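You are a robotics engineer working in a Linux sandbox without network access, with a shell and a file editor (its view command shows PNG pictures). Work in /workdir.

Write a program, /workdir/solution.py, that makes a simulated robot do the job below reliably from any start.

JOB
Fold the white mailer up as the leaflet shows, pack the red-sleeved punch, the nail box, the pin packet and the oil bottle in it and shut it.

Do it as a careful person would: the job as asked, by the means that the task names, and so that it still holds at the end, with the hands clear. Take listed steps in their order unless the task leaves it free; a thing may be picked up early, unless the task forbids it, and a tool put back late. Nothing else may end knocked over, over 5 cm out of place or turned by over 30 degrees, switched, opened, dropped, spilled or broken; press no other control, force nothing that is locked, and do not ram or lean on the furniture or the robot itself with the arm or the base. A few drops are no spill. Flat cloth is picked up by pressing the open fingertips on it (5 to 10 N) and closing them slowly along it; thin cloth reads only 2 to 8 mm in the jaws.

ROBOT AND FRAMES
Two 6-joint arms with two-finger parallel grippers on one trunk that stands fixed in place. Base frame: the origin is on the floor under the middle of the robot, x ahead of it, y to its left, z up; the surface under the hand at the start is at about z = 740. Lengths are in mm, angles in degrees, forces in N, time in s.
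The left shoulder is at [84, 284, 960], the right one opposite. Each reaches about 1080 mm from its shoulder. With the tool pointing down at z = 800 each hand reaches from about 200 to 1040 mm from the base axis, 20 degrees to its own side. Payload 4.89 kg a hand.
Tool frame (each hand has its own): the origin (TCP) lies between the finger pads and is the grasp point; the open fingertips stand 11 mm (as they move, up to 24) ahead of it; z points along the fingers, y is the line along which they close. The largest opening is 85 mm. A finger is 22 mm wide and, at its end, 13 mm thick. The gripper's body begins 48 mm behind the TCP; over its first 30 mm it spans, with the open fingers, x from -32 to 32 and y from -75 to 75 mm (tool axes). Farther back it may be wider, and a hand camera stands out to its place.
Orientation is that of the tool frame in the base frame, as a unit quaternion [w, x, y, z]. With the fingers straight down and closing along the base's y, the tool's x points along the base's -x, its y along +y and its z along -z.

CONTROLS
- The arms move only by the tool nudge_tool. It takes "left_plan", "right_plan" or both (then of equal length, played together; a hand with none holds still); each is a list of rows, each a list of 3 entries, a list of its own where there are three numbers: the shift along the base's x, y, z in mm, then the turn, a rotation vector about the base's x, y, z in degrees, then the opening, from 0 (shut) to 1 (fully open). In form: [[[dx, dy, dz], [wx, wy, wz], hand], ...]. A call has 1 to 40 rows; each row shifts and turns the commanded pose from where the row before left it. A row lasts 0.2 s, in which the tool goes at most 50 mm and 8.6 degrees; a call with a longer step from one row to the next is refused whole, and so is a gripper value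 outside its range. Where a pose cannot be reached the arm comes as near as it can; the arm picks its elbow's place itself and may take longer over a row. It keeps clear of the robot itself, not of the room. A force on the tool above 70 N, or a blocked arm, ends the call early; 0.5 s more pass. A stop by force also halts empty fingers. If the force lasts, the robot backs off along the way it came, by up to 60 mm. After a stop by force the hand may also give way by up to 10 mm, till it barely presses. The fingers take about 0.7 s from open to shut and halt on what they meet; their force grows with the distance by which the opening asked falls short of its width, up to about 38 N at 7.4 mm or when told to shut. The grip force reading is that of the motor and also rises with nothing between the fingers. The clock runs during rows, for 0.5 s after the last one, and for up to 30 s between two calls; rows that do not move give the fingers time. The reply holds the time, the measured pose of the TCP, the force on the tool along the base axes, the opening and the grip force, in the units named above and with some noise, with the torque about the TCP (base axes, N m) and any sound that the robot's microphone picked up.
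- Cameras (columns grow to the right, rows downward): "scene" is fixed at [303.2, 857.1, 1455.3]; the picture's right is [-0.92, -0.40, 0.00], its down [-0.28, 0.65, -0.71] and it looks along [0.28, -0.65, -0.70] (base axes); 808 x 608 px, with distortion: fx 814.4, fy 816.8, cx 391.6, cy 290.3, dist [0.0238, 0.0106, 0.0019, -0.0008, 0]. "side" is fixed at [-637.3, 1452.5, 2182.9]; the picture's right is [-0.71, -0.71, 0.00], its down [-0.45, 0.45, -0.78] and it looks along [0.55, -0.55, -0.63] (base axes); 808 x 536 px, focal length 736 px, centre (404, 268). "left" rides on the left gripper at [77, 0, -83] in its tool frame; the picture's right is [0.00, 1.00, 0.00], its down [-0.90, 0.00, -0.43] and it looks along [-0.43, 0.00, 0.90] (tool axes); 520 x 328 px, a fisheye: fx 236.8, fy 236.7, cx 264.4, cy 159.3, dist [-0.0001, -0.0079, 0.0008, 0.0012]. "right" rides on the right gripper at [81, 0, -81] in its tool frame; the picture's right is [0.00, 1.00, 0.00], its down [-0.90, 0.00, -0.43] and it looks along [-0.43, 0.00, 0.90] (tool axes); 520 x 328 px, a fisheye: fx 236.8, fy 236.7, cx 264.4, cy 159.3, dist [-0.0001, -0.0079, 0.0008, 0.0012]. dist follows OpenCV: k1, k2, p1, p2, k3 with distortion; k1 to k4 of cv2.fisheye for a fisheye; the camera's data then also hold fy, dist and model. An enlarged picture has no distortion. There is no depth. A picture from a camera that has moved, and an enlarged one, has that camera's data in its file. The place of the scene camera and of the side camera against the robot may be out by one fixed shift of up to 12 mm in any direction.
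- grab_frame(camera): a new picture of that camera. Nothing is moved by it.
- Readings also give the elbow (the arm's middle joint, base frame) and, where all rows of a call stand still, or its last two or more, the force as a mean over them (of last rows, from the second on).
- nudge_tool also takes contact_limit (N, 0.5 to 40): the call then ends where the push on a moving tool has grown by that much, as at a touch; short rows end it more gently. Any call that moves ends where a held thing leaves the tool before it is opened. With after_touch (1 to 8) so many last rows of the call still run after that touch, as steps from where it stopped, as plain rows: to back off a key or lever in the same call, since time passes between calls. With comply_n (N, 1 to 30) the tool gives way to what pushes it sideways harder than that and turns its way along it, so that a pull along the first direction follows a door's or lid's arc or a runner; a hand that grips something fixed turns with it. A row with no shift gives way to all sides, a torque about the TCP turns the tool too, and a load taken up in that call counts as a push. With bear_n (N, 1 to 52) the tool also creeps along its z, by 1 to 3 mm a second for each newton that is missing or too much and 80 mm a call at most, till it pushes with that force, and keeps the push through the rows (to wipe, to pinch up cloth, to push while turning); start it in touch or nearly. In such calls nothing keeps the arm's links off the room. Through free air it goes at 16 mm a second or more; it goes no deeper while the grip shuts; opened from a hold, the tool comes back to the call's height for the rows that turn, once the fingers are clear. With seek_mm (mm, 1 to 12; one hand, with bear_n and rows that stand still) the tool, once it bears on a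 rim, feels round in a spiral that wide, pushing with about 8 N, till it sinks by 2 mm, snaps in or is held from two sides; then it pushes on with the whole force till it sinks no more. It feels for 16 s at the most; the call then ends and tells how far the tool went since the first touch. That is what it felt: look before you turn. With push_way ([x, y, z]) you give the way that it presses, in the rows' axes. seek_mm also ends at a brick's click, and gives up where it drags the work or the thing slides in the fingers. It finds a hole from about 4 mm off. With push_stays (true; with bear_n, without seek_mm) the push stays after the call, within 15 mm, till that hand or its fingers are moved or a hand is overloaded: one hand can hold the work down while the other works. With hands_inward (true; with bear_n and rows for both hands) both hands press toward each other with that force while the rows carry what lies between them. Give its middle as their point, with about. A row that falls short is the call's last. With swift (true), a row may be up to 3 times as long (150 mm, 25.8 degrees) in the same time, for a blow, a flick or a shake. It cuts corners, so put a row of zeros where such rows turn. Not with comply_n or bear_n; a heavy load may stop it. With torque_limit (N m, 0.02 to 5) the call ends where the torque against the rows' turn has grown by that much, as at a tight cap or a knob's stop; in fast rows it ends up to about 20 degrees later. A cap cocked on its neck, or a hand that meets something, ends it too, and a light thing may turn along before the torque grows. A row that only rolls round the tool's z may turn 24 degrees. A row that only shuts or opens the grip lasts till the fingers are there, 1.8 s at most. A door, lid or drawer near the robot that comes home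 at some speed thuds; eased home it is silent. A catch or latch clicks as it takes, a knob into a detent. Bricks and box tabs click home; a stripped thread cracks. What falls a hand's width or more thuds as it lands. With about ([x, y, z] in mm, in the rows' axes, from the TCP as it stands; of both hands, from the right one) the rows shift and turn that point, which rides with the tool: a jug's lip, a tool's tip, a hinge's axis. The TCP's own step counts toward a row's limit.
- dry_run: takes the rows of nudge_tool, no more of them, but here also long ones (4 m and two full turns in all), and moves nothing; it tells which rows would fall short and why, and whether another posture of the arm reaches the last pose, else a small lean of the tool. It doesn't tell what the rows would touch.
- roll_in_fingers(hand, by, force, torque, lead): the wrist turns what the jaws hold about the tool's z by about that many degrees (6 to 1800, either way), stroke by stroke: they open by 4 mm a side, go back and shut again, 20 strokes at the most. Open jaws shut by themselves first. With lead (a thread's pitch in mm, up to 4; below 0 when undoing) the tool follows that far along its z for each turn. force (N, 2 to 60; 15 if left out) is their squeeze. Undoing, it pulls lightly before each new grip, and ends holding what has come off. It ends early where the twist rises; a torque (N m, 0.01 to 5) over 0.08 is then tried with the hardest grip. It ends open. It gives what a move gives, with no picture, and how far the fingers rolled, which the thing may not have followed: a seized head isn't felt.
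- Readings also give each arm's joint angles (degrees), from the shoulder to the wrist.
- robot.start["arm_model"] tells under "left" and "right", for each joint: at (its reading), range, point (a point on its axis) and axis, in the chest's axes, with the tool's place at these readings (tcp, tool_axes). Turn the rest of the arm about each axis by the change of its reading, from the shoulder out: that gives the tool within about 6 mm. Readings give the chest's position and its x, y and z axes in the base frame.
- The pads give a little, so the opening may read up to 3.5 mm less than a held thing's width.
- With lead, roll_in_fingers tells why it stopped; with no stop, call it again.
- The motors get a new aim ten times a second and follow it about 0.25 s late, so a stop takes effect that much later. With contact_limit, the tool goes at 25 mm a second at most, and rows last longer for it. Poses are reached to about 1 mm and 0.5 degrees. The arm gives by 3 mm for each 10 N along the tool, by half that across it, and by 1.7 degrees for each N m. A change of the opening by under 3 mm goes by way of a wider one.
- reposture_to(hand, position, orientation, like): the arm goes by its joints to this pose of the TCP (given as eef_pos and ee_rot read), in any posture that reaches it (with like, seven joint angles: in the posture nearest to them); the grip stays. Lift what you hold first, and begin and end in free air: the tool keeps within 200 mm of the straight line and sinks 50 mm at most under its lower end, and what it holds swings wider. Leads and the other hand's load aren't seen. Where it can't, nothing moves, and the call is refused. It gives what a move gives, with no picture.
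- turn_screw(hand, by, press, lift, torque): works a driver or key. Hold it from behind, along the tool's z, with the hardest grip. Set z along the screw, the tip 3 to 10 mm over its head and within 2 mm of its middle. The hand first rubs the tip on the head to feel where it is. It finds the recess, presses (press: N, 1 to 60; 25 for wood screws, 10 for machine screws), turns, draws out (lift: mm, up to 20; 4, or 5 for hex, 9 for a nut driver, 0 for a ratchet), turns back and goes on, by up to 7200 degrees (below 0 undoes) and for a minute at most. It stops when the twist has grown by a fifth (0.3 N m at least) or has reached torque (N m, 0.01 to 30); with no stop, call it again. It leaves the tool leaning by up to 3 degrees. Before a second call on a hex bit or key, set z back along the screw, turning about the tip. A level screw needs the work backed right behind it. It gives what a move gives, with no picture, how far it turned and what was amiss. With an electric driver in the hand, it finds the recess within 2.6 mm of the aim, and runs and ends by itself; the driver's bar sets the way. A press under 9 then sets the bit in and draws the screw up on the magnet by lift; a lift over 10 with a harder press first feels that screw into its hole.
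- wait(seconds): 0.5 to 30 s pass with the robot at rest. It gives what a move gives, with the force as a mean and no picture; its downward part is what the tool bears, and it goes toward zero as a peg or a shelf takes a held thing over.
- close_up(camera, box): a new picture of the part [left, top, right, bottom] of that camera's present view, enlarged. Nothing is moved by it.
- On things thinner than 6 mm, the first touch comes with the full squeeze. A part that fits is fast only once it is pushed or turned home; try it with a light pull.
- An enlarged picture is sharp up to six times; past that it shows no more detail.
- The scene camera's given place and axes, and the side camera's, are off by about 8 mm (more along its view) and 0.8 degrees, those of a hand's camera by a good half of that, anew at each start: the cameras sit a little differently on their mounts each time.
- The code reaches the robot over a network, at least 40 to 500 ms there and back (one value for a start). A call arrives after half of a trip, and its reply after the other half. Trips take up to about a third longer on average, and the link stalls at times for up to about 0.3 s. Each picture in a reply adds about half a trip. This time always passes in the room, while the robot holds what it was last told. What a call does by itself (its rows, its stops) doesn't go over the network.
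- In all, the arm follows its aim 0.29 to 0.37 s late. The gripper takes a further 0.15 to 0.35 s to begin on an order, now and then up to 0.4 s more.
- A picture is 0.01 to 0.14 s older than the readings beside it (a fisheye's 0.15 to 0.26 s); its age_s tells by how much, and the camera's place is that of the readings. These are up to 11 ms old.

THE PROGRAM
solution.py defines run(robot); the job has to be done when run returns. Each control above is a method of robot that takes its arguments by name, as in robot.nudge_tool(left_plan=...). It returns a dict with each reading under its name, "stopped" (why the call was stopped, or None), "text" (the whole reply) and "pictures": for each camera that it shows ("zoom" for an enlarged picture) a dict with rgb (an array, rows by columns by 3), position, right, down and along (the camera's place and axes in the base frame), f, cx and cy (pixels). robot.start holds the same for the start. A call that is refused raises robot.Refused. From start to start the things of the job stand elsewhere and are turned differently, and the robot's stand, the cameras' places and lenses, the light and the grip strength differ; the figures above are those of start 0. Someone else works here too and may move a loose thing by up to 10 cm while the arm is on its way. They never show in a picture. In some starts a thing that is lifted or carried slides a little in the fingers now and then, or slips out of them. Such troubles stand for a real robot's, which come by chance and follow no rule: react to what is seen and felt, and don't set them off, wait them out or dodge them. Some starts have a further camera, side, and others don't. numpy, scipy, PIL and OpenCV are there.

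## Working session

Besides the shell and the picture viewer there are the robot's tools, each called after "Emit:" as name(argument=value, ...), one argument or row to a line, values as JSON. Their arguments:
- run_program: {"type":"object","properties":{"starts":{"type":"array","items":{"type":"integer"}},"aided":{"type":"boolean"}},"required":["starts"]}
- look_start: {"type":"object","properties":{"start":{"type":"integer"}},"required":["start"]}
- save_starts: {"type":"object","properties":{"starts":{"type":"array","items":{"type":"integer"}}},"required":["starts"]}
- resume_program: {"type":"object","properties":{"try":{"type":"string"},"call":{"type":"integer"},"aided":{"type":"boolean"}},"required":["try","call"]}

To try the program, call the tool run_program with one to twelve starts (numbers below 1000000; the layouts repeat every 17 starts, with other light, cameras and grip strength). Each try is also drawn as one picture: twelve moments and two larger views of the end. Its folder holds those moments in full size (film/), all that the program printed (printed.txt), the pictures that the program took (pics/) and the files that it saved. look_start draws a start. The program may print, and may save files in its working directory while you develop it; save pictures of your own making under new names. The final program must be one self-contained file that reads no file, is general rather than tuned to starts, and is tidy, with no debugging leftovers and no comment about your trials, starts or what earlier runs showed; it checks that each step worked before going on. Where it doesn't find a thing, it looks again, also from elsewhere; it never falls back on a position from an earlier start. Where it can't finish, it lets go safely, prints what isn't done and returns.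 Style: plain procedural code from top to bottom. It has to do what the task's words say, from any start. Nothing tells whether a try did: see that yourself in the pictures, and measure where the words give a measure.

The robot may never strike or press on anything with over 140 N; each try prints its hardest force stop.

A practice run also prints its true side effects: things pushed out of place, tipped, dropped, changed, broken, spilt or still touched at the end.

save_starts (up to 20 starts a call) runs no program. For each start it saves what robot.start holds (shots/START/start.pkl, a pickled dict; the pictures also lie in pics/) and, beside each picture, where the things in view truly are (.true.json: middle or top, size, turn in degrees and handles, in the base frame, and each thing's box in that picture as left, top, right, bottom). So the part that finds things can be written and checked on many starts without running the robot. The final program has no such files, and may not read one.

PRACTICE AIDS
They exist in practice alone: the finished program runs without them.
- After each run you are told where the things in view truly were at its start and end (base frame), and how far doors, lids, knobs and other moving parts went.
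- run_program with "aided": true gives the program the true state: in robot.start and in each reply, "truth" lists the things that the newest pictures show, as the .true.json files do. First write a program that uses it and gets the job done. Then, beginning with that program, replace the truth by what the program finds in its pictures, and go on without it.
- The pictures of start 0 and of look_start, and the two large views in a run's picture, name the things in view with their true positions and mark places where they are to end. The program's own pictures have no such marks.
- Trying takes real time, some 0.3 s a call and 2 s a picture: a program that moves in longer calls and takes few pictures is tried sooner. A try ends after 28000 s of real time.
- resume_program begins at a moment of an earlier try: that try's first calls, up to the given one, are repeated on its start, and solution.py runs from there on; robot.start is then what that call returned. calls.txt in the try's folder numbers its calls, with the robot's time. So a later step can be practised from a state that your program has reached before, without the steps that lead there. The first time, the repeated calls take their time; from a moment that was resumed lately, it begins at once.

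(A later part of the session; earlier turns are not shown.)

```bash
cd /workdir && cat src/h_plan.py src/i_run.py; cat src/dev.py; cat mk2
```

```text
# ---------------------------------------------------------------- room on the table

CELL = 5
CELLS = grid(np.arange(100, 1200, CELL), np.arange(-850, 950, CELL), [TABLE]).reshape(220, -1, 3)
LEVELS = np.array([8, 24, 42, 60] + list(range(80, 301, 20)), np.float32)


def cells(points):
    index = np.rint((points[..., :2] - CELLS[0, 0, :2]) / CELL).astype(np.int32)
    return np.clip(index[..., 0], 0, CELLS.shape[0] - 1), np.clip(index[..., 1], 0, CELLS.shape[1] - 1)


def distance_from(mask):
    return cv2.distanceTransform((mask == 0).astype(np.uint8), cv2.DIST_L2, 5).clip(0, 400) * CELL


def raised(heights, points, height):
    """A height map with a block of this height standing over the points."""
    block = np.zeros_like(heights)
    cv2.fillConvexPoly(block, cv2.convexHull(np.stack(cells(points)[::-1], -1)), float(height))
    return np.maximum(heights, block)


def footprint(name, thing):
    """Points over a thing's footprint; the punch's takes in its shaft and its rest."""
    length, across, ahead = (176, 54, 27) if name == 'punch' else (*thing.size[:2], 0)
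    if name == 'oil bottle':
        length, ahead = 72, 10
    local = grid(np.linspace(-length / 2, length / 2, 5) + ahead, (-across / 2, across / 2))
    return thing.centre + local @ np.stack([thing.way, np.cross(UP, thing.way)])


def with_things(heights, without=None):
    for name, thing in now.things.items():
        if name != without:
            heights = raised(heights, footprint(name, thing), thing.size[2] + 6 * (name == 'punch'))
    return heights


def with_mailer(heights, box):
    points, _, owners, _ = pose_mailer(box)
    for name in PANELS:
        heights = raised(heights, points[owners == name], max(CARD, points[owners == name, 2].max() - TABLE))
    return heights


def map_table(views):
    """Whatever is not wood, mailer or thing is an obstacle; white ones rise backward like the leaflet."""
    def count(masks):
        return sum(lookup(mask, project(view, CELLS)).astype(int) for view, mask in zip(views, masks))

    def solid(mask, size):
        return cv2.morphologyEx(mask.astype(np.uint8), cv2.MORPH_OPEN, np.ones((size, size), np.uint8)) > 0

    def largest(mask):
        _, labels, stats, _ = cv2.connectedComponentsWithStats(mask.astype(np.uint8))
        return labels == 1 + np.argmax([*stats[1:, cv2.CC_STAT_AREA], 0])

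    wood, shown = count([view.wood for view in views]), count([view.lit for view in views])
    white, empty = count([view.card for view in views]) > 0.55 * shown, np.zeros(wood.shape, np.float32)
    bare, blank = wood > 0.55 * shown, with_mailer(empty, now.box) > 0
    now.inland = distance_from(raised(empty, CELLS[largest(solid(bare | blank, 5)) & solid(bare, 3)], 1) == 0)
    known = distance_from(with_mailer(with_things(empty), now.box)) < 12
    taken = solid(np.maximum.accumulate(now.inland > 15, 0) & (wood == 0) & ~known, 3)
    depth = np.cumsum(taken, 0)
    depth -= np.maximum.accumulate(depth * ~taken, 0)
    least = np.where(distance_from(white) < 25, 20, 85)
    now.leaflet = CELLS[largest(solid(white & taken, 5)), :2]
    now.fixed = (np.clip(1.5 * CELL * depth, least, 280) * taken).astype(np.float32)


def field_of(heights):
    """For each level, how far each cell is from what stands that high."""
    return np.stack([distance_from(heights > low) for low in [0, *LEVELS[:-1]]], -1)


def obstacles(without=None):
    return field_of(with_mailer(with_things(now.fixed, without), now.box))


def gap(field, points):
    return np.hypot(field[cells(points)], np.maximum(points[..., 2:].astype(np.float32) - TABLE - LEVELS, 0)).min(-1)


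def hand_balls(hand, place, axes, opening):
    """The middles and radii of balls that cover the hand and the wrist, and the arm's strain."""
    opening = np.asarray(opening, float)
    half, reach = opening / 2, finger_reach(opening)
    parts = [(0, s * y, z, r) for s in (1, -1) for y, z, r in ((half + 5, reach - 10, 11), (half + 16, reach - 50, 16), (56, -72, 23))]
    parts += [(0, 0, -75, 34), (0, 0, -140, 45), (78, 0, -88, 28)]
    local = np.stack([np.stack(np.broadcast_arrays(*part, opening), -1) for part in parts], -2)
    strain, _, wrist = posture(hand, place, axes)
    middles = place[..., None, :] + local[..., :3] @ np.swapaxes(axes, -1, -2)
    return np.concatenate([middles, wrist], -2), np.array([part[3] for part in parts] + [58] * 3), strain


def pose_cost(hand, field, place, axes, opening, margin=20):
    """How far the hand comes within the margin of an obstacle, or the arm is past its easy range."""
    middles, radii, strain = hand_balls(hand, place, axes, opening)
    return np.maximum((margin + radii - gap(field, middles)).max(-1), strain)


def path_cost(costs):
    return costs.max(-1) + 3 * costs.mean(-1)


def rehearse(steps, place, folds):
    """The poses of each hand and the mailer's points in these steps at this place. Nothing moves."""
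    kept = dict(now.aim), now.box, now.origin, now.axes
    set_frame(place, -90)
    now.box = SimpleNamespace(origin=now.origin, axes=now.axes, folds=dict(folds))
    now.rehearsal, points = {hand: [] for hand in HANDS}, []
    go_to(beside_mailer())
    now.rehearsal = {hand: [] for hand in HANDS}
    for step, arguments, _ in steps:
        points.append(pose_mailer(now.box)[0][::3])
        step(*arguments)
        go_to(beside_mailer())
    result = SimpleNamespace(hands={hand: [np.array(part) for part in zip(*poses[::2])] for hand, poses in now.rehearsal.items()},
                             mailer=np.unique(np.vstack(points), axis=0), box=now.box)
    (now.aim, now.box, now.origin, now.axes), now.rehearsal = kept, None
    return result


def choose_place(steps, folds, wish):
    """The place nearest to the wished one at which these steps keep clear of what must not be moved."""
    trial = rehearse(steps, wish, folds)
    field = field_of(raised(now.fixed, footprint('punch', now.things['punch']), 38))

    def cost(shift):
        floor = trial.box.origin + shift + grid((-60, 60), (-110, 110), [0])
        return (sum(path_cost(pose_cost(hand, field, place + shift, axes, opening, 25))
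                    for hand, (place, axes, opening) in trial.hands.items())
                + path_cost(np.maximum(25 - gap(field, trial.mailer + shift), 0))
                + 3 * max(0, 15 - now.inland[cells(floor)].min()) + np.linalg.norm(shift * (2, 1, 0)) / 40)

    best = np.zeros(3)
    for step, count in ((30, 8), (10, 2)):
        best = min(best + step * grid(range(-2, 3), range(-count, count + 1), [0]), key=cost)
    return wish + best[:2]


def clear_the_way(trials):
    """Move aside each small thing that lies where the work will go on, or where it would be hard to pick up."""
    busy = np.zeros(now.fixed.shape, np.uint8)
    for trial in trials:
        balls = [hand_balls(hand, *poses)[:2] for hand, poses in trial.hands.items()] + [(trial.mailer, 8)]
        for middles, radii in balls:
            radii = np.broadcast_to(radii, middles.shape[:-1])
            low = middles[..., 2] - radii < TABLE + 36
            for x, y, radius in zip(*cells(middles[low]), radii[low]):
                cv2.circle(busy, (int(y), int(x)), int(np.ceil(radius / CELL)), 1, -1)
    room = distance_from(busy)
    for name in sorted(list(THINGS)[1:], key=lambda name: -now.things[name].centre[1]):
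        for _ in range(3):
            thing, here = now.things[name], obstacles(without=name)
            later = field_of(with_mailer(with_things(now.fixed, name), trials[-1].box))
            others = np.array([other.centre for other in now.things.values() if other is not thing])

            def cost(centres, way, spare):
                points = footprint(name, SimpleNamespace(centre=centres[:, None], way=way, size=thing.size))
                tips = centres * (1, 1, 0) + (TABLE + 8) * UP
                grips = [pose_cost('left', later, *tip_at(tips, leaning(18, s * way), thing.size[1] + 24)[:3], spare) for s in (1, -1)]
                return np.maximum(spare - room[cells(points)].min(-1), 0) + np.minimum(*grips), points

            if cost(thing.centre[None], thing.way, 8)[0][0] < 1:
                break
            centres, options = grid(range(400, 820, 15), range(0, 720, 15), [thing.centre[2]]), []
            for way in map(flat, range(0, 180, 30)):
                costs, points = cost(centres, way, 30)
                apart = np.linalg.norm(centres[:, None] - others, axis=-1).min(-1)
                costs += (np.maximum(25 - here[cells(points)][..., 0].min(-1), 0) + np.maximum(100 - apart, 0)
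                          + 3 * np.maximum(25 - now.inland[cells(points)].min(-1), 0)
                          + np.linalg.norm(centres - thing.centre, axis=-1) / 100)
                options.append((costs.min(), centres[costs.argmin()], way))
            if attempt(shift_thing, name, *min(options, key=lambda option: option[0])[1:]):
                break
        else:
            raise Trouble(f'the {name} could not be moved aside')


def bring_blank(place):
    """Carry the blank to its place and turn its front wall to the robot; if it lies far out, in two goes.

    It takes the cheapest of many routes, with the hand and the slots that suit that route best.
    """
    yaw = heading(now.axes[:, 0])
    turned = yaw + wrap(-90 - yaw)
    routes = [(0, [(*via, yaw), (*via, goal), (*place, goal)])
              for via in [now.origin[:2], place, *grid(range(420, 701, 70), range(-200, 151, 70))]
              for goal in (turned - 360, turned, turned + 360) if abs(goal - yaw) < 330]
    routes += [(60, [(*via, yaw)]) for via in grid((560, 620), (-100, -30, 40))]
    field, options, grips = field_of(with_things(now.fixed)), [], {}
    blank = pose_mailer(SimpleNamespace(origin=45 * UP, axes=np.eye(3), folds={}))[0][::8]
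    for side in (1, -1):
        work_on(side)
        grip, axes, _, _ = at_slots(75)
        grips[side] = now.axes.T @ (grip - now.origin), now.axes.T @ axes
    for extra, poses in routes:
        poses = np.array([(*now.origin[:2], yaw), *poses])
        path = np.vstack([np.linspace(a, b, int(np.linalg.norm((b - a) / (25, 25, 6))) + 2) for a, b in zip(poses, poses[1:])])
        turns = spin(np.outer(np.radians(path[:, 2]), UP))
        origins = path * (1, 1, 0) + TABLE * UP
        extra += path_cost(np.maximum(30 - gap(field, origins[:, None] + blank @ turns.swapaxes(1, 2)), 0).max(-1)) + len(path) / 10
        options += [(extra + 2 * path_cost(pose_cost(hand, field, origins + turns @ grip, turns @ axes, 36)), hand, side, path)
                    for hand in HANDS for side, (grip, axes) in grips.items()]
    _, hand, side, path = min(options, key=lambda option: option[0])
    park(HANDS[hand == 'left'])
    work_on(side)
    pinch_slots(hand)
    way = [at_slots(75, rows=6)]
    for x, y, yaw in path:
        set_frame((x, y), yaw)
        way.append(at_slots(75))
    move({hand: way + [stay(2), at_slots(12, rows=6), at_slots(5, rows=2)]}, step=25, swing=6.5)
    let_go(hand, 48, 60)


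# ---------------------------------------------------------------- the leaflet
# A blank that is caught in the leaflet's foot drags the leaflet along and drifts over the table with it.

def leaflet_ends():
    """The right end of the leaflet's front edge, as far as it shows, and the left end."""
    right = now.leaflet[np.argmin(now.leaflet @ (1, 0.3))]
    near = now.leaflet[np.linalg.norm(now.leaflet - right, axis=1) < 380]
    return right, right + 408 * unit(near[np.argmin(near @ (1, -0.3))] - right + (0, 1))


def beside_leaflet(x, y, z=20):
    return tip_at(vec(x + 28, y, TABLE + z), leaning(25, (-1, 0, 0)), 0)


def reach_under_leaflet():
    """The y to which the blank reaches beside or under the leaflet, or None if it lies clear of it."""
    if not len(now.leaflet):
        return None
    (x, y), blank = leaflet_ends()[0], pose_mailer(now.box)[0]
    near = blank[(blank[:, 0] > x - 15) & (blank[:, 1] > y - 22), 1]
    return near.max() if len(near) else None


def slide_leaflet_off(end):
    """Hold the blank down and push the leaflet to the left, until its right end is past this y."""
    x, y = leaflet_ends()[0]
    spots = grid(range(-60, 61, 10), range(-60, 181, 10), [CARD]) @ now.axes.T + now.origin
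    spot = min(spots, key=lambda spot: abs(spot[0] - x) + 3 * abs(spot[1] - y + 250))
    axes, start = leaning(20, (0, -1, 0)), max(y - 115, spot[1] + 115)
    move({'right': over('right', tip_at(spot + 25 * UP, axes, FULL), 150),
          'left': over('left', beside_leaflet(x, start, 110), 150)})
    press_at('right', tip_at(spot + 10 * UP, axes, FULL), 30)
    move({'left': [beside_leaflet(x, start)]}, step=25)
    move({'left': [beside_leaflet(x, end + 30)]}, contact_limit=2)
    now.leaflet_shift += end + 30 - now.aim['left'][0][1]
    move({'left': [beside_leaflet(x, end + 30)]}, step=8)
    move({'left': [beside_leaflet(x, end), beside_leaflet(x - 100, end, 200)], 'right': [shifted('right', 150 * UP)]})


def slide_leaflet_back():
    x, y = leaflet_ends()[1]
    move({'left': over('left', beside_leaflet(x, y + 50, 110), 320)})
    feel_along('left', [beside_leaflet(x, y + 50)], 5)
    move({'left': [beside_leaflet(x, y + 13 - now.leaflet_shift)]}, step=8)
    move({'left': [shifted('left', vec(0, 30, 0)), shifted('left', vec(-100, 30, 200))]})
# ---------------------------------------------------------------- the job
# A step comes with its arguments and the least angles at which it must leave its creases.

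FIRST_FOLDS = (
    (start_walls, (), {'front': 15, 'back': 15}),
    (stand_walls, (), {'front': 70, 'back': 70}),
    (fold_ears, (1,), {'right front ear': 45, 'right back ear': 45}),
    (fold_ears, (-1,), {'left front ear': 45, 'left back ear': 45}),
    (raise_side, (-1,), {'left outer': 25, 'left top': -20, 'back': 60}))
LAST_FOLDS = (
    (raise_side, (1,), {'right outer': 25, 'right top': -20, 'back': 60}),
    (roll_side, (-1,), {'left outer': 80, 'left top': 20, 'left inner': 60, 'back': 60}),
    (roll_side, (1,), {'right outer': 80, 'right top': 20, 'right inner': 60}))
SHUTTING = (
    (fold_wings, (), {'lid': 22, 'left wing': 70, 'right wing': 70}),
    (shut_lid, (), {'lid': 80, 'tuck': 70}))


def work_through(steps):
    """Do each step and look at what it did; try again where it fell short."""
    for step, arguments, least in steps:
        for _ in range(3):
            attempt(step, *arguments)
            look_at_mailer(least)
            short = [name for name, angle in least.items() if angle_of(name) < angle]
            if not short:
                break
        else:
            raise Trouble(f'not folded far enough: {", ".join(short)}')


def take_to(place, carry):
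    """Carry the mailer until it is seen at its place."""
    for _ in range(6):
        if np.linalg.norm(now.origin[:2] - place) < 15 and abs(wrap(heading(now.axes[:, 0]) + 90)) < 5:
            return
        attempt(carry, place)
        look_at_mailer()
    raise Trouble('the mailer could not be brought to its place')


def free_blank(views):
    """Find the blank, and free it at once if it lies against the leaflet."""
    for _ in range(4):
        map_table(find_blank(views))
        end, views = reach_under_leaflet(), None
        if end is None:
            return
        attempt(slide_leaflet_off, end)


def survey():
    views = calibrate() + look(STATIONS[0]) + look(STATIONS[1])
    now.things = {name: find_thing(name, views) for name in THINGS}
    map_table(views)


def make_room():
    """Choose where to fold the first side, where the last and where to pack, and clear these places."""
    first = choose_place(FIRST_FOLDS, {}, vec(570, -20))
    trials = [rehearse(FIRST_FOLDS, first, {})]
    second = choose_place(LAST_FOLDS, trials[0].box.folds, first)
    trials.append(rehearse(((carry_tray, (second,), {}),) + LAST_FOLDS, first, trials[0].box.folds))
    packing = tuple((put_in, (HANDS[name == 'punch'], name, 1), {}) for name in THINGS) + SHUTTING
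    third = choose_place(packing, trials[1].box.folds, vec(590, min(second[1], 30)))
    trials.append(rehearse(((carry_tray, (third,), {}),) + packing, second, trials[1].box.folds))
    trials[2].box.folds = trials[1].box.folds
    trials[2].box.origin = vec(*third, TABLE)
    clear_the_way(trials)
    return first, second, third


def run(robot):
    vars(now).update(robot=robot, reply=robot.start, held={}, clicks=0, rehearsal=None, wood={}, calibrated=False,
                     mount={hand: np.zeros(6) for hand in HANDS}, side=1, things={}, leaflet_shift=0)
    now.aim = {hand: (*measured(hand), min(FULL, width(hand))) for hand in HANDS}
    undone = ['folding the mailer', *(f'packing the {name}' for name in THINGS), 'shutting the lid']
    try:
        free_blank([prepare(hand, robot.start['pictures'][hand]) for hand in HANDS])
        survey()
        first, second, third = make_room()
        look_at_mailer()
        take_to(first, bring_blank)
        work_through(FIRST_FOLDS)
        take_to(second, carry_tray)
        work_through(LAST_FOLDS)
        undone.pop(0)
        take_to(third, carry_tray)
        for name in THINGS:
            pack(name)
            undone.pop(0)
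        work_through(SHUTTING)
        if now.leaflet_shift > 25:
            attempt(slide_leaflet_back)
        print('The mailer is folded, packed and shut.')
    except Trouble as trouble:
        withdraw()
        print(f'Stopped because {trouble}. Not done: {", ".join(undone)}.')


# DEV
import zlib, base64, pickle, builtins, sys, time, traceback, copy
DEV = SimpleNamespace(T={}, n=0, data=[], scene=None, t=0, truth=False, extra=False, shots=True, stop=None, probe=())
TN = {'front': 'front wall', 'back': 'back wall', 'lid': 'lid', 'tuck': 'tuck flap'}
for _s in ('left ', 'right '):
    TN.update({_s + a: _s + b for a, b in (('front ear', 'front ear'), ('back ear', 'back ear'), ('wing', 'lid wing'), ('outer', 'outer wall'), ('top', 'wall top'), ('inner', 'inner wall'))})
ab = lambda n: ''.join(w[0] for w in n.split()) if ' ' in n else n[:2]
def log(*a):
    with open('log.txt', 'a') as f: f.write(f'{DEV.n} {DEV.t:.0f}s ' + ' '.join(str(x) for x in a) + '\n')
def print(*a): log('PRINT', *a); builtins.print(*a)
def fm(v, d=0): return ','.join(f'{x:.{d}f}' for x in v)
def probe(s, pt):
    if DEV.scene is None: DEV.scene = s.r.grab_frame(camera='scene')['pictures']['scene']
    c = DEV.scene; d = now.origin + now.axes @ pt[:3] - c['position']; z = d @ c['along']; t = DEV.t
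    x, y, w = c['cx'] + c['f'] * (d @ c['right']) / z, c['cy'] + c['f'] * (d @ c['down']) / z, c['f'] * pt[3] / z
    s.note(dict(s.r.close_up(camera='scene', box=[int(b) for b in (x - w, y - .75 * w, x + w, y + .75 * w)]), t=t))
class Proxy:
    def __init__(s, r): s.r = r; s.start = r.start; s.Refused = r.Refused; s.note(r.start)
    def note(s, r):
        DEV.t = r.get('t', DEV.t)
        for t in r.get('truth') or []: DEV.T[t['name'].replace('white mailer ', '').replace('red-sleeved ', '')] = dict(t, t=DEV.t)
    def __getattr__(s, k):
        def call(**kw):
            r = getattr(s.r, k)(**kw); DEV.n += 1; s.note(r)
            if k == 'nudge_tool':
                for pt in DEV.probe: probe(s, pt)
                f = sys._getframe(); names = []
                while f: names.append(f'{f.f_code.co_name}:{f.f_lineno}'); f = f.f_back
                at_ = '<'.join(n for n in names[2:5] if not n.startswith(('<', 'dev_')))
                extra = [l[:150] for l in r['text'].split('\n') if not re.match(r"(t:|(left|right)(_| joints allow)|chest|stops so far|stopped|$)", l)]
                if r['stopped'] or extra: log('   *', at_, str(r['stopped'] or '')[11:80], *extra)
                with open('trace.txt', 'a') as f:
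                    o = f'{DEV.n} {at_}'
                    for h in HANDS:
                        w, x, y, z = r[h + '_ee_rot']; R = Rotation.from_quat([x, y, z, w]).as_matrix(); B, O = getattr(now, 'axes', np.eye(3)), getattr(now, 'origin', 0)
                        o += f" |{h[0].upper() if h + '_plan' in kw else h[0]} {fm(B.T @ (r[h + '_eef_pos'] + R[:, 2] * finger_reach(min(85, r[h + '_width'])) - O))} w{r[h + '_width']} F{fm(B.T @ r[h + '_contact_force'])}"
                    m = DEV.T.get('white mailer')
                    if m: o += f" M{fm(B.T @ (m['centre'] - O * np.ones(3)))} y{m['yaw']:.0f} t{m['tilt']} " + ' '.join(f"{ab(n)}{DEV.T[t]['now']:.0f}" for n, t in TN.items() if t in DEV.T and DEV.T[t]['t'] == DEV.t and abs(DEV.T[t]['now']) > 2)
                    f.write(o + '\n')
            return r
        return call
def scene_shot(half=230):
    if not DEV.shots: return
    if DEV.scene is None: DEV.scene = now.robot.grab_frame(camera='scene')['pictures']['scene']
    c = DEV.scene; d = getattr(now, 'origin', vec(600, 0, 740)) + 60 * UP - c['position']; z = d @ c['along']
    x, y, w = c['cx'] + c['f'] * (d @ c['right']) / z, c['cy'] + c['f'] * (d @ c['down']) / z, c['f'] * half / z; H, W = c['rgb'].shape[:2]
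    try: now.robot.close_up(camera='scene', box=[int(b) for b in (max(0, x - w), max(0, y - .75 * w), min(W, x + w), min(H, y + .75 * w))])
    except Exception as e: log('no shot', e)
def true_box():
    m = DEV.T.get('white mailer')
    return m and SimpleNamespace(origin=vec(*m['centre'][:2], TABLE), axes=turn(UP, m['yaw']), folds={n: DEV.T[t]['now'] for n, t in TN.items() if t in DEV.T})
def report(tag, worked=()):
    t, b = true_box(), now.box
    s = f"{tag} at {fm(b.origin[:2])} {heading(b.axes[:, 0]):.1f}"
    if t:
        s += f" err {fm(t.axes.T @ (b.origin - t.origin) * (1, 1, 1), 1)} {wrap(heading(b.axes[:, 0]) - heading(t.axes[:, 0])):.1f}"
        s += ' ' + ' '.join(f"{ab(n)}={b.folds.get(n, 0):.0f}/{t.folds[n]:.0f}" for n in t.folds if n in worked or abs(b.folds.get(n, 0) - t.folds[n]) > 6)
    else: s += ' ' + ' '.join(f"{ab(n)}={b.folds.get(n, 0):.0f}" for n in worked)
    log(s, ' '.join(DEV.fits)); DEV.fits = []
DEV.fits = []
def hook(name):
    def deco(g):
        f = globals()[name]
        def dev_call(*a, **k): return f(*a, **k) if now.rehearsal is not None else g(f, *a, **k)
        dev_call.__name__ = name; globals()[name] = dev_call
    return deco
def dump():
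    with open('data.pkl', 'ab') as f:
        while DEV.data: pickle.dump(DEV.data.pop(0), f)
def plain(o): return {k: copy.deepcopy(v) for k, v in vars(o).items()}
@hook('fit_mailer')
def dev_fit(f, *a, **k):
    r = f(*a, **k); DEV.fits.append(f'[{r[0]:.2f} {r[1]:.1f}]'); return r
@hook('snap')
def dev_snap(f, hand):
    v = f(hand); DEV.data.append(dict(kind='view', n=DEV.n, hand=hand, pic=v.lens, T=copy.deepcopy(DEV.T), t=DEV.t)); return v
@hook('look_at_mailer')
def dev_look(f, worked=()):
    prior = plain(now.box); prior.update(origin=now.origin, axes=now.axes)
    DEV.data.append(dict(kind='look', n=DEV.n, prior=prior, worked=list(worked), mount=copy.deepcopy(now.mount)))
    if DEV.truth:
        views = look(beside_mailer(0)); box = now.box; box.origin, box.axes = now.origin, now.axes
        search_mailer(views, box, 12, 4, 4); search_folds(views, box, list(worked)); fit_mailer(views, box, {n: 8 if n in worked else 2 for n in list(PANELS)[1:]})
        if DEV.extra: look(beside_mailer(70))
        scene_shot(); report('look', worked); now.box = true_box(); set_frame(now.box.origin, heading(now.box.axes[:, 0])); dump(); return views
    try: views = f(worked)
    finally: report('look', worked); dump()
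    keep_state()
    return views
@hook('find_blank')
def dev_find(f, views=None):
    try: return f(views)
    finally: report('find'); dump()
@hook('calibrate')
def dev_cal(f):
    DEV.data.append(dict(kind='calibrate', n=DEV.n))
    try: return f()
    finally: report('calibrate'); dump()
def thing_err(name, t):
    T = DEV.T.get(name); s = f'{name} {fm(t.centre[:2])} m{t.misfit:.1f} h{t.size[2]}'
    return s + (f" err {fm((turn(UP, T['yaw']).T @ (t.centre - T['centre']))[:2] + ({'punch': 27, 'oil bottle': 10}.get(name, 0), 0), 1)} {wrap(heading(t.way) - T['yaw']):.0f}" if T else '')
@hook('spot_thing')
def dev_spot(f, name, views, near=None):
    t = f(name, views, near)
    if t is None or near is not None: log('  spot', thing_err(name, t) if t else name + ' NONE')
    return t
@hook('map_table')
def dev_map(f, views):
    f(views); log('things', ' | '.join(thing_err(n, t) for n, t in now.things.items()))
    DEV.data.append(dict(kind='map', fixed=now.fixed, inland=now.inland, things={n: plain(t) for n, t in now.things.items()}, box=plain(now.box))); dump()
@hook('choose_place')
def dev_place(f, *a):
    v = f(*a); log('place', fm(v)); return v
@hook('shift_thing')
def dev_shift(f, *a):
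    log('shift', a[0], fm(a[1][:2]), f'{heading(a[2]):.0f}'); f(*a)
@hook('withdraw')
def dev_withdraw(f):
    scene_shot(); f()
@hook('is_in_tray')
def dev_in(f, name, views):
    v = f(name, views); T = DEV.T.get(name)
    log('in tray', name, v, f"{fm(now.axes.T @ (T['centre'] - now.origin))} y{T['yaw']} t{T['tilt']}" if T else ''); return v
@hook('make_room')
def dev_room(f):
    DEV.places = f(); return DEV.places
def keep_state():
    d = {k: copy.deepcopy(v) for k, v in vars(now).items() if k in ('mount', 'wood', 'calibrated', 'fixed', 'inland', 'leaflet', 'leaflet_shift', 'origin', 'axes', 'side')}
    d.update(box=plain(now.box), things={n: plain(t) for n, t in now.things.items()}, places=getattr(DEV, 'places', None))
    with open('states.pkl', 'ab') as f: pickle.dump((DEV.n, zlib.compress(pickle.dumps(d))), f)
def restore(robot, blob, n):
    d = pickle.loads(zlib.decompress(base64.b85decode(blob))); DEV.n = n; DEV.places = d.pop('places')
    vars(now).update(robot=robot, reply=robot.start, held={}, clicks=0, rehearsal=None, **d)
    now.box = SimpleNamespace(**now.box); now.things = {n: SimpleNamespace(**t) for n, t in now.things.items()}
    now.aim = {hand: (*measured(hand), min(FULL, width(hand))) for hand in HANDS}
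    return DEV.places
real_run = run
def run(robot):
    try: real_run(Proxy(robot))
    except Trouble as e: print('STOP', e); withdraw()
    except Exception: log(traceback.format_exc()[-900:]); builtins.print('CRASH')
    dump()
#!/bin/bash
cd /workdir; cat src/[a-i]_*.py "$@" > solution.py; python3 -m py_compile solution.py; wc -l solution.py
```

```bash
cd /workdir && ls; ls -d */ | head -30; ls runs 2>/dev/null | tail -20; cat v/layouts.txt
```

```text
__pycache__
e
lg
lib.py
mk
mk2
pics
runs
shots
solution.py
src
start0
tools
tr
v
__pycache__/
e/
pics/
runs/
shots/
src/
start0/
tools/
v/
051_start12
052_start12
053_start12
054_start7
055_start7
056_start12
057_start12
058_start10
059_start10
060_start10
061_start10
062_start10
063_start10
064_start1
064_start15
064_start7
065_start1
065_start15
065_start8
066_start15
0 L [689.7, 396.4, 1002.4] R [608.6, -108.8, 995.4] chest [-0.9, -0.5, 960.5] [ 303.2  857.1 1455.3]
     white mailer [538.0, 71.0, 741.0] [216.0, 118.0, 3.0] -113.0
     white mailer inside [542.0, 69.0, 743.0] [172.0, 91.0] -113.0
     red-sleeved punch [611.0, -285.0, 762.0] [150.0, 32.0, 32.0] 160.0
     punch rest [610.0, -286.0, 745.0] [170.0, 48.0, 10.0] 160.0
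     nail box [792.0, 189.0, 751.0] [70.0, 42.0, 22.0] 33.0
     pin packet [483.0, 318.0, 749.0] [55.0, 36.0, 18.0] -45.0
     oil bottle [539.0, 434.0, 749.0] [72.0, 32.0, 18.0] -44.0
     leaflet [796.0, 475.0, 873.0] [420.0, 193.0, 265.0] -84.0
     others []
1 L [594.7, 387.1, 1079.8] R [547.2, -124.1, 1035.8] chest [-0.2, 1.0, 959.4] [  66.1  823.7 1440.8]
     white mailer [602.0, 94.0, 746.0] [216.0, 118.0, 3.0] -121.0
     white mailer inside [606.0, 92.0, 748.0] [172.0, 91.0] -121.0
     red-sleeved punch [618.0, -274.0, 762.0] [150.0, 32.0, 32.0] -29.0
     punch rest [619.0, -273.0, 745.0] [170.0, 48.0, 10.0] -29.0
     nail box [431.0, 204.0, 751.0] [70.0, 42.0, 22.0] 145.0
     pin packet [575.0, 490.0, 749.0] [55.0, 36.0, 18.0] -137.0
     oil bottle [489.0, 351.0, 749.0] [72.0, 32.0, 18.0] 92.0
     leaflet [780.0, 513.0, 873.0] [420.0, 193.0, 265.0] -92.0
     others []
2 L [567.6, 302.7, 1032.2] R [668.6, -233.0, 1039.5] chest [-0.1, 0.3, 959.4] [ 276.6 -423.  1686.1]
     white mailer [568.0, -81.0, 741.0] [216.0, 118.0, 3.0] -38.0
     white mailer inside [571.0, -78.0, 743.0] [172.0, 91.0] -38.0
     red-sleeved punch [537.0, -304.0, 762.0] [150.0, 32.0, 32.0] -52.0
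     punch rest [538.0, -304.0, 745.0] [170.0, 48.0, 10.0] -52.0
     nail box [597.0, 319.0, 751.0] [70.0, 42.0, 22.0] 25.0
     pin packet [578.0, 204.0, 749.0] [55.0, 36.0, 18.0] -97.0
     oil bottle [486.0, 246.0, 749.0] [72.0, 32.0, 18.0] -30.0
     leaflet [817.0, 471.0, 873.0] [420.0, 193.0, 265.0] -88.0
     others []
3 L [650.3, 371.1, 991.6] R [569.4, -233.3, 1020.4] chest [-0.8, 0.1, 959.6] [  76.3  695.3 1435.6]
     white mailer [609.0, -106.0, 741.0] [216.0, 118.0, 3.0] 57.0
     white mailer inside [606.0, -104.0, 743.0] [172.0, 91.0] 57.0
     red-sleeved punch [500.0, -408.0, 762.0] [150.0, 32.0, 32.0] 121.0
     punch rest [499.0, -409.0, 745.0] [170.0, 48.0, 10.0] 121.0
     nail box [612.0, 369.0, 751.0] [70.0, 42.0, 22.0] -141.0
     pin packet [507.0, 263.0, 749.0] [55.0, 36.0, 18.0] -53.0
     oil bottle [622.0, 265.0, 749.0] [72.0, 32.0, 18.0] -92.0
     leaflet [855.0, 369.0, 873.0] [420.0, 193.0, 265.0] -82.0
     others []
4 L [537.6, 265.3, 1011.0] R [516.5, -220.4, 1027.7] chest [-0.1, 0.9, 960.0] [ 797.   614.9 1668. ]
     white mailer [575.0, -139.0, 741.0] [216.0, 118.0, 3.0] -86.0
     white mailer inside [579.0, -139.0, 743.0] [172.0, 91.0] -86.0
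     red-sleeved punch [576.0, -459.0, 762.0] [150.0, 32.0, 32.0] -48.0
     nail box [560.0, 330.0, 751.0] [70.0, 42.0, 22.0] -100.0
     pin packet [723.0, 122.0, 749.0] [55.0, 36.0, 18.0] 125.0
     oil bottle [718.0, 273.0, 749.0] [72.0, 32.0, 18.0] 101.0
     others []
5 L [635.5, 397.3, 1012.1] R [529.6, -181.8, 1062.2] chest [-0.5, 0.2, 959.9] [ 194.2  803.2 1492.6]
     white mailer [765.0, -58.0, 741.0] [216.0, 118.0, 3.0] 18.0
     white mailer inside [764.0, -54.0, 743.0] [172.0, 91.0] 18.0
     red-sleeved punch [647.0, -373.0, 762.0] [150.0, 32.0, 32.0] -21.0
     punch rest [648.0, -372.0, 745.0] [170.0, 48.0, 10.0] -21.0
     nail box [509.0, 237.0, 751.0] [70.0, 42.0, 22.0] 95.0
     pin packet [745.0, 347.0, 749.0] [55.0, 36.0, 18.0] -129.0
     oil bottle [661.0, 384.0, 749.0] [72.0, 32.0, 18.0] 90.0
     leaflet [929.0, 444.0, 873.0] [420.0, 193.0, 265.0] -86.0
     others []
6 L [636.3, 460.0, 1005.1] R [620.9, -208.1, 992.2] chest [0.2, -1.1, 959.9] [ -43.7 1526.  1804.2]
     white mailer [721.0, 20.0, 741.0] [216.0, 118.0, 3.0] 53.0
     white mailer inside [718.0, 23.0, 743.0] [172.0, 91.0] 53.0
     red-sleeved punch [632.0, -284.0, 762.0] [150.0, 32.0, 32.0] -137.0
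     punch rest [633.0, -285.0, 745.0] [170.0, 48.0, 10.0] -137.0
     nail box [631.0, 357.0, 751.0] [70.0, 42.0, 22.0] -156.0
     pin packet [772.0, 376.0, 749.0] [55.0, 36.0, 18.0] 119.0
     oil bottle [528.0, 281.0, 749.0] [72.0, 32.0, 18.0] -168.0
     leaflet [939.0, 500.0, 873.0] [420.0, 193.0, 265.0] -90.0
     others []
7 L [668.8, 247.8, 1060.3] R [647.4, -332.5, 989.4] chest [0.7, 0.0, 958.6] [ 243.2  741.8 1452. ]
     white mailer [715.0, -142.0, 749.0] [216.0, 118.0, 3.0] -27.0
     white mailer inside [717.0, -138.0, 750.0] [172.0, 91.0] -27.0
     red-sleeved punch [681.0, -409.0, 762.0] [150.0, 32.0, 32.0] -45.0
     punch rest [682.0, -408.0, 745.0] [170.0, 48.0, 10.0] -45.0
     nail box [522.0, 158.0, 751.0] [70.0, 42.0, 22.0] 0.0
     pin packet [633.0, 157.0, 749.0] [55.0, 36.0, 18.0] -138.0
     oil bottle [448.0, 82.0, 749.0] [72.0, 32.0, 18.0] 87.0
     leaflet [858.0, 354.0, 873.0] [420.0, 193.0, 265.0] -87.0
     others []
8 L [550.9, 264.2, 976.4] R [652.4, -281.7, 1059.4] chest [-0.8, -0.1, 959.6] [ 165.  -615.1 1391.5]
     white mailer [770.0, -105.0, 742.0] [216.0, 118.0, 3.0] -43.0
     white mailer inside [773.0, -102.0, 743.0] [172.0, 91.0] -43.0
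     red-sleeved punch [691.0, -367.0, 762.0] [150.0, 32.0, 32.0] -76.0
     punch rest [692.0, -367.0, 745.0] [170.0, 48.0, 10.0] -76.0
     nail box [575.0, 330.0, 751.0] [70.0, 42.0, 22.0] 53.0
     pin packet [575.0, 185.0, 749.0] [55.0, 36.0, 18.0] 125.0
     oil bottle [680.0, 142.0, 749.0] [72.0, 32.0, 18.0] -89.0
     others []
9 L [663.0, 284.6, 1062.5] R [646.6, -232.5, 990.2] chest [0.3, 0.9, 960.1] [ 177.1  839.1 1415.7]
     white mailer [771.0, -9.0, 741.0] [216.0, 118.0, 3.0] 92.0
     white mailer inside [767.0, -9.0, 743.0] [172.0, 91.0] 92.0
     red-sleeved punch [738.0, -389.0, 762.0] [150.0, 32.0, 32.0] 136.0
     punch rest [737.0, -390.0, 745.0] [170.0, 48.0, 10.0] 136.0
     nail box [563.0, 348.0, 751.0] [70.0, 42.0, 22.0] 82.0
     pin packet [558.0, 196.0, 749.0] [55.0, 36.0, 18.0] -115.0
     oil bottle [663.0, 365.0, 749.0] [72.0, 32.0, 18.0] -120.0
     others []
10 L [550.4, 371.8, 1060.4] R [691.8, -243.7, 1006.0] chest [-0.5, -0.7, 959.3] [  83.1  683.5 1425.4]
     white mailer [650.0, -16.0, 743.0] [216.0, 118.0, 3.0] -44.0
     white mailer inside [653.0, -13.0, 745.0] [172.0, 91.0] -44.0
     red-sleeved punch [500.0, -309.0, 762.0] [150.0, 32.0, 32.0] 8.0
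     punch rest [500.0, -308.0, 745.0] [170.0, 48.0, 10.0] 8.0
     nail box [463.0, 291.0, 751.0] [70.0, 42.0, 22.0] 98.0
     pin packet [528.0, 397.0, 749.0] [55.0, 36.0, 18.0] -179.0
     oil bottle [644.0, 333.0, 749.0] [72.0, 32.0, 18.0] -32.0
     leaflet [844.0, 379.0, 873.0] [420.0, 193.0, 265.0] -91.0
     others []
11 L [644.5, 389.8, 973.3] R [521.7, -202.9, 1078.4] chest [-0.3, 0.2, 960.0] [   5.9  676.7 1490.6]
     white mailer [475.0, -44.0, 741.0] [216.0, 118.0, 3.0] -97.0
     white mailer inside [479.0, -44.0, 743.0] [172.0, 91.0] -97.0
     red-sleeved punch [605.0, -391.0, 762.0] [150.0, 32.0, 32.0] -13.0
     nail box [427.0, 222.0, 751.0] [70.0, 42.0, 22.0] -10.0
     pin packet [646.0, 170.0, 749.0] [55.0, 36.0, 18.0] -161.0
     oil bottle [475.0, 308.0, 749.0] [72.0, 32.0, 18.0] 102.0
     leaflet [830.0, 364.0, 873.0] [420.0, 193.0, 265.0] -89.0
     others ['blacked spacer tube']
12 L [663.3, 272.0, 1076.4] R [511.7, -231.0, 1078.6] chest [0.4, 0.5, 960.0] [ 852.6 -531.6 1672.4]
     white mailer [706.0, -139.0, 741.0] [216.0, 118.0, 3.0] 145.0
     white mailer inside [704.0, -142.0, 743.0] [172.0, 91.0] 145.0
     red-sleeved punch [604.0, -452.0, 762.0] [150.0, 32.0, 32.0] -14.0
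     nail box [468.0, 220.0, 751.0] [70.0, 42.0, 22.0] 148.0
     pin packet [640.0, 320.0, 749.0] [55.0, 36.0, 18.0] -161.0
     oil bottle [572.0, 220.0, 749.0] [72.0, 32.0, 18.0] -25.0
     leaflet [883.0, 281.0, 873.0] [420.0, 193.0, 265.0] -90.0
     others []
13 L [682.7, 422.6, 1039.6] R [546.1, -124.3, 983.4] chest [0.4, -0.4, 960.5] [ 893.3 -566.6 1524.2]
     white mailer [678.0, -26.0, 741.0] [216.0, 118.0, 3.0] -70.0
     white mailer inside [682.0, -25.0, 743.0] [172.0, 91.0] -70.0
     red-sleeved punch [560.0, -279.0, 762.0] [150.0, 32.0, 32.0] -135.0
     punch rest [560.0, -279.0, 745.0] [170.0, 48.0, 10.0] -135.0
     nail box [677.0, 343.0, 751.0] [70.0, 42.0, 22.0] 31.0
     pin packet [753.0, 247.0, 749.0] [55.0, 36.0, 18.0] 126.0
     oil bottle [860.0, 235.0, 749.0] [72.0, 32.0, 18.0] 138.0
     leaflet [934.0, 509.0, 873.0] [420.0, 193.0, 265.0] -91.0
     others []
14 L [618.5, 519.7, 1037.2] R [558.1, -60.6, 1071.8] chest [-0.1, 0.0, 960.4] [-159.2 1381.4 1959.3]
     white mailer [602.0, 27.0, 741.0] [216.0, 118.0, 3.0] -40.0
     white mailer inside [604.0, 31.0, 743.0] [172.0, 91.0] -40.0
     red-sleeved punch [613.0, -372.0, 762.0] [150.0, 32.0, 32.0] -65.0
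     nail box [410.0, 448.0, 751.0] [70.0, 42.0, 22.0] -79.0
     pin packet [527.0, 266.0, 749.0] [55.0, 36.0, 18.0] 161.0
     oil bottle [535.0, 406.0, 749.0] [72.0, 32.0, 18.0] 92.0
     leaflet [773.0, 508.0, 873.0] [420.0, 193.0, 265.0] -95.0
     others ['blacked spacer tube']
15 L [712.4, 241.4, 985.2] R [543.6, -301.3, 992.2] chest [0.6, -0.9, 960.2] [ 283.5  752.7 1498.4]
     white mailer [673.0, -43.0, 743.0] [216.0, 118.0, 3.0] -116.0
     white mailer inside [676.0, -45.0, 745.0] [172.0, 91.0] -116.0
     red-sleeved punch [755.0, -332.0, 762.0] [150.0, 32.0, 32.0] 172.0
     nail box [452.0, 122.0, 751.0] [70.0, 42.0, 22.0] -111.0
     pin packet [527.0, 29.0, 749.0] [55.0, 36.0, 18.0] 101.0
     oil bottle [641.0, 225.0, 749.0] [72.0, 32.0, 18.0] 2.0
     leaflet [861.0, 334.0, 873.0] [420.0, 193.0, 265.0] -89.0
     others []
16 L [605.7, 289.6, 1037.8] R [621.3, -243.5, 985.8] chest [0.9, 0.1, 959.7] [  59.6  936.2 1800.7]
     white mailer [506.0, -86.0, 741.0] [216.0, 118.0, 3.0] -67.0
     white mailer inside [509.0, -84.0, 743.0] [172.0, 91.0] -67.0
     red-sleeved punch [573.0, -408.0, 762.0] [150.0, 32.0, 32.0] -114.0
     punch rest [574.0, -408.0, 745.0] [170.0, 48.0, 10.0] -114.0
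     nail box [398.0, 194.0, 751.0] [70.0, 42.0, 22.0] -166.0
     pin packet [508.0, 255.0, 749.0] [55.0, 36.0, 18.0] 179.0
     oil bottle [634.0, 204.0, 749.0] [72.0, 32.0, 18.0] -35.0
     leaflet [839.0, 350.0, 873.0] [420.0, 193.0, 265.0] -90.0
     others []
```

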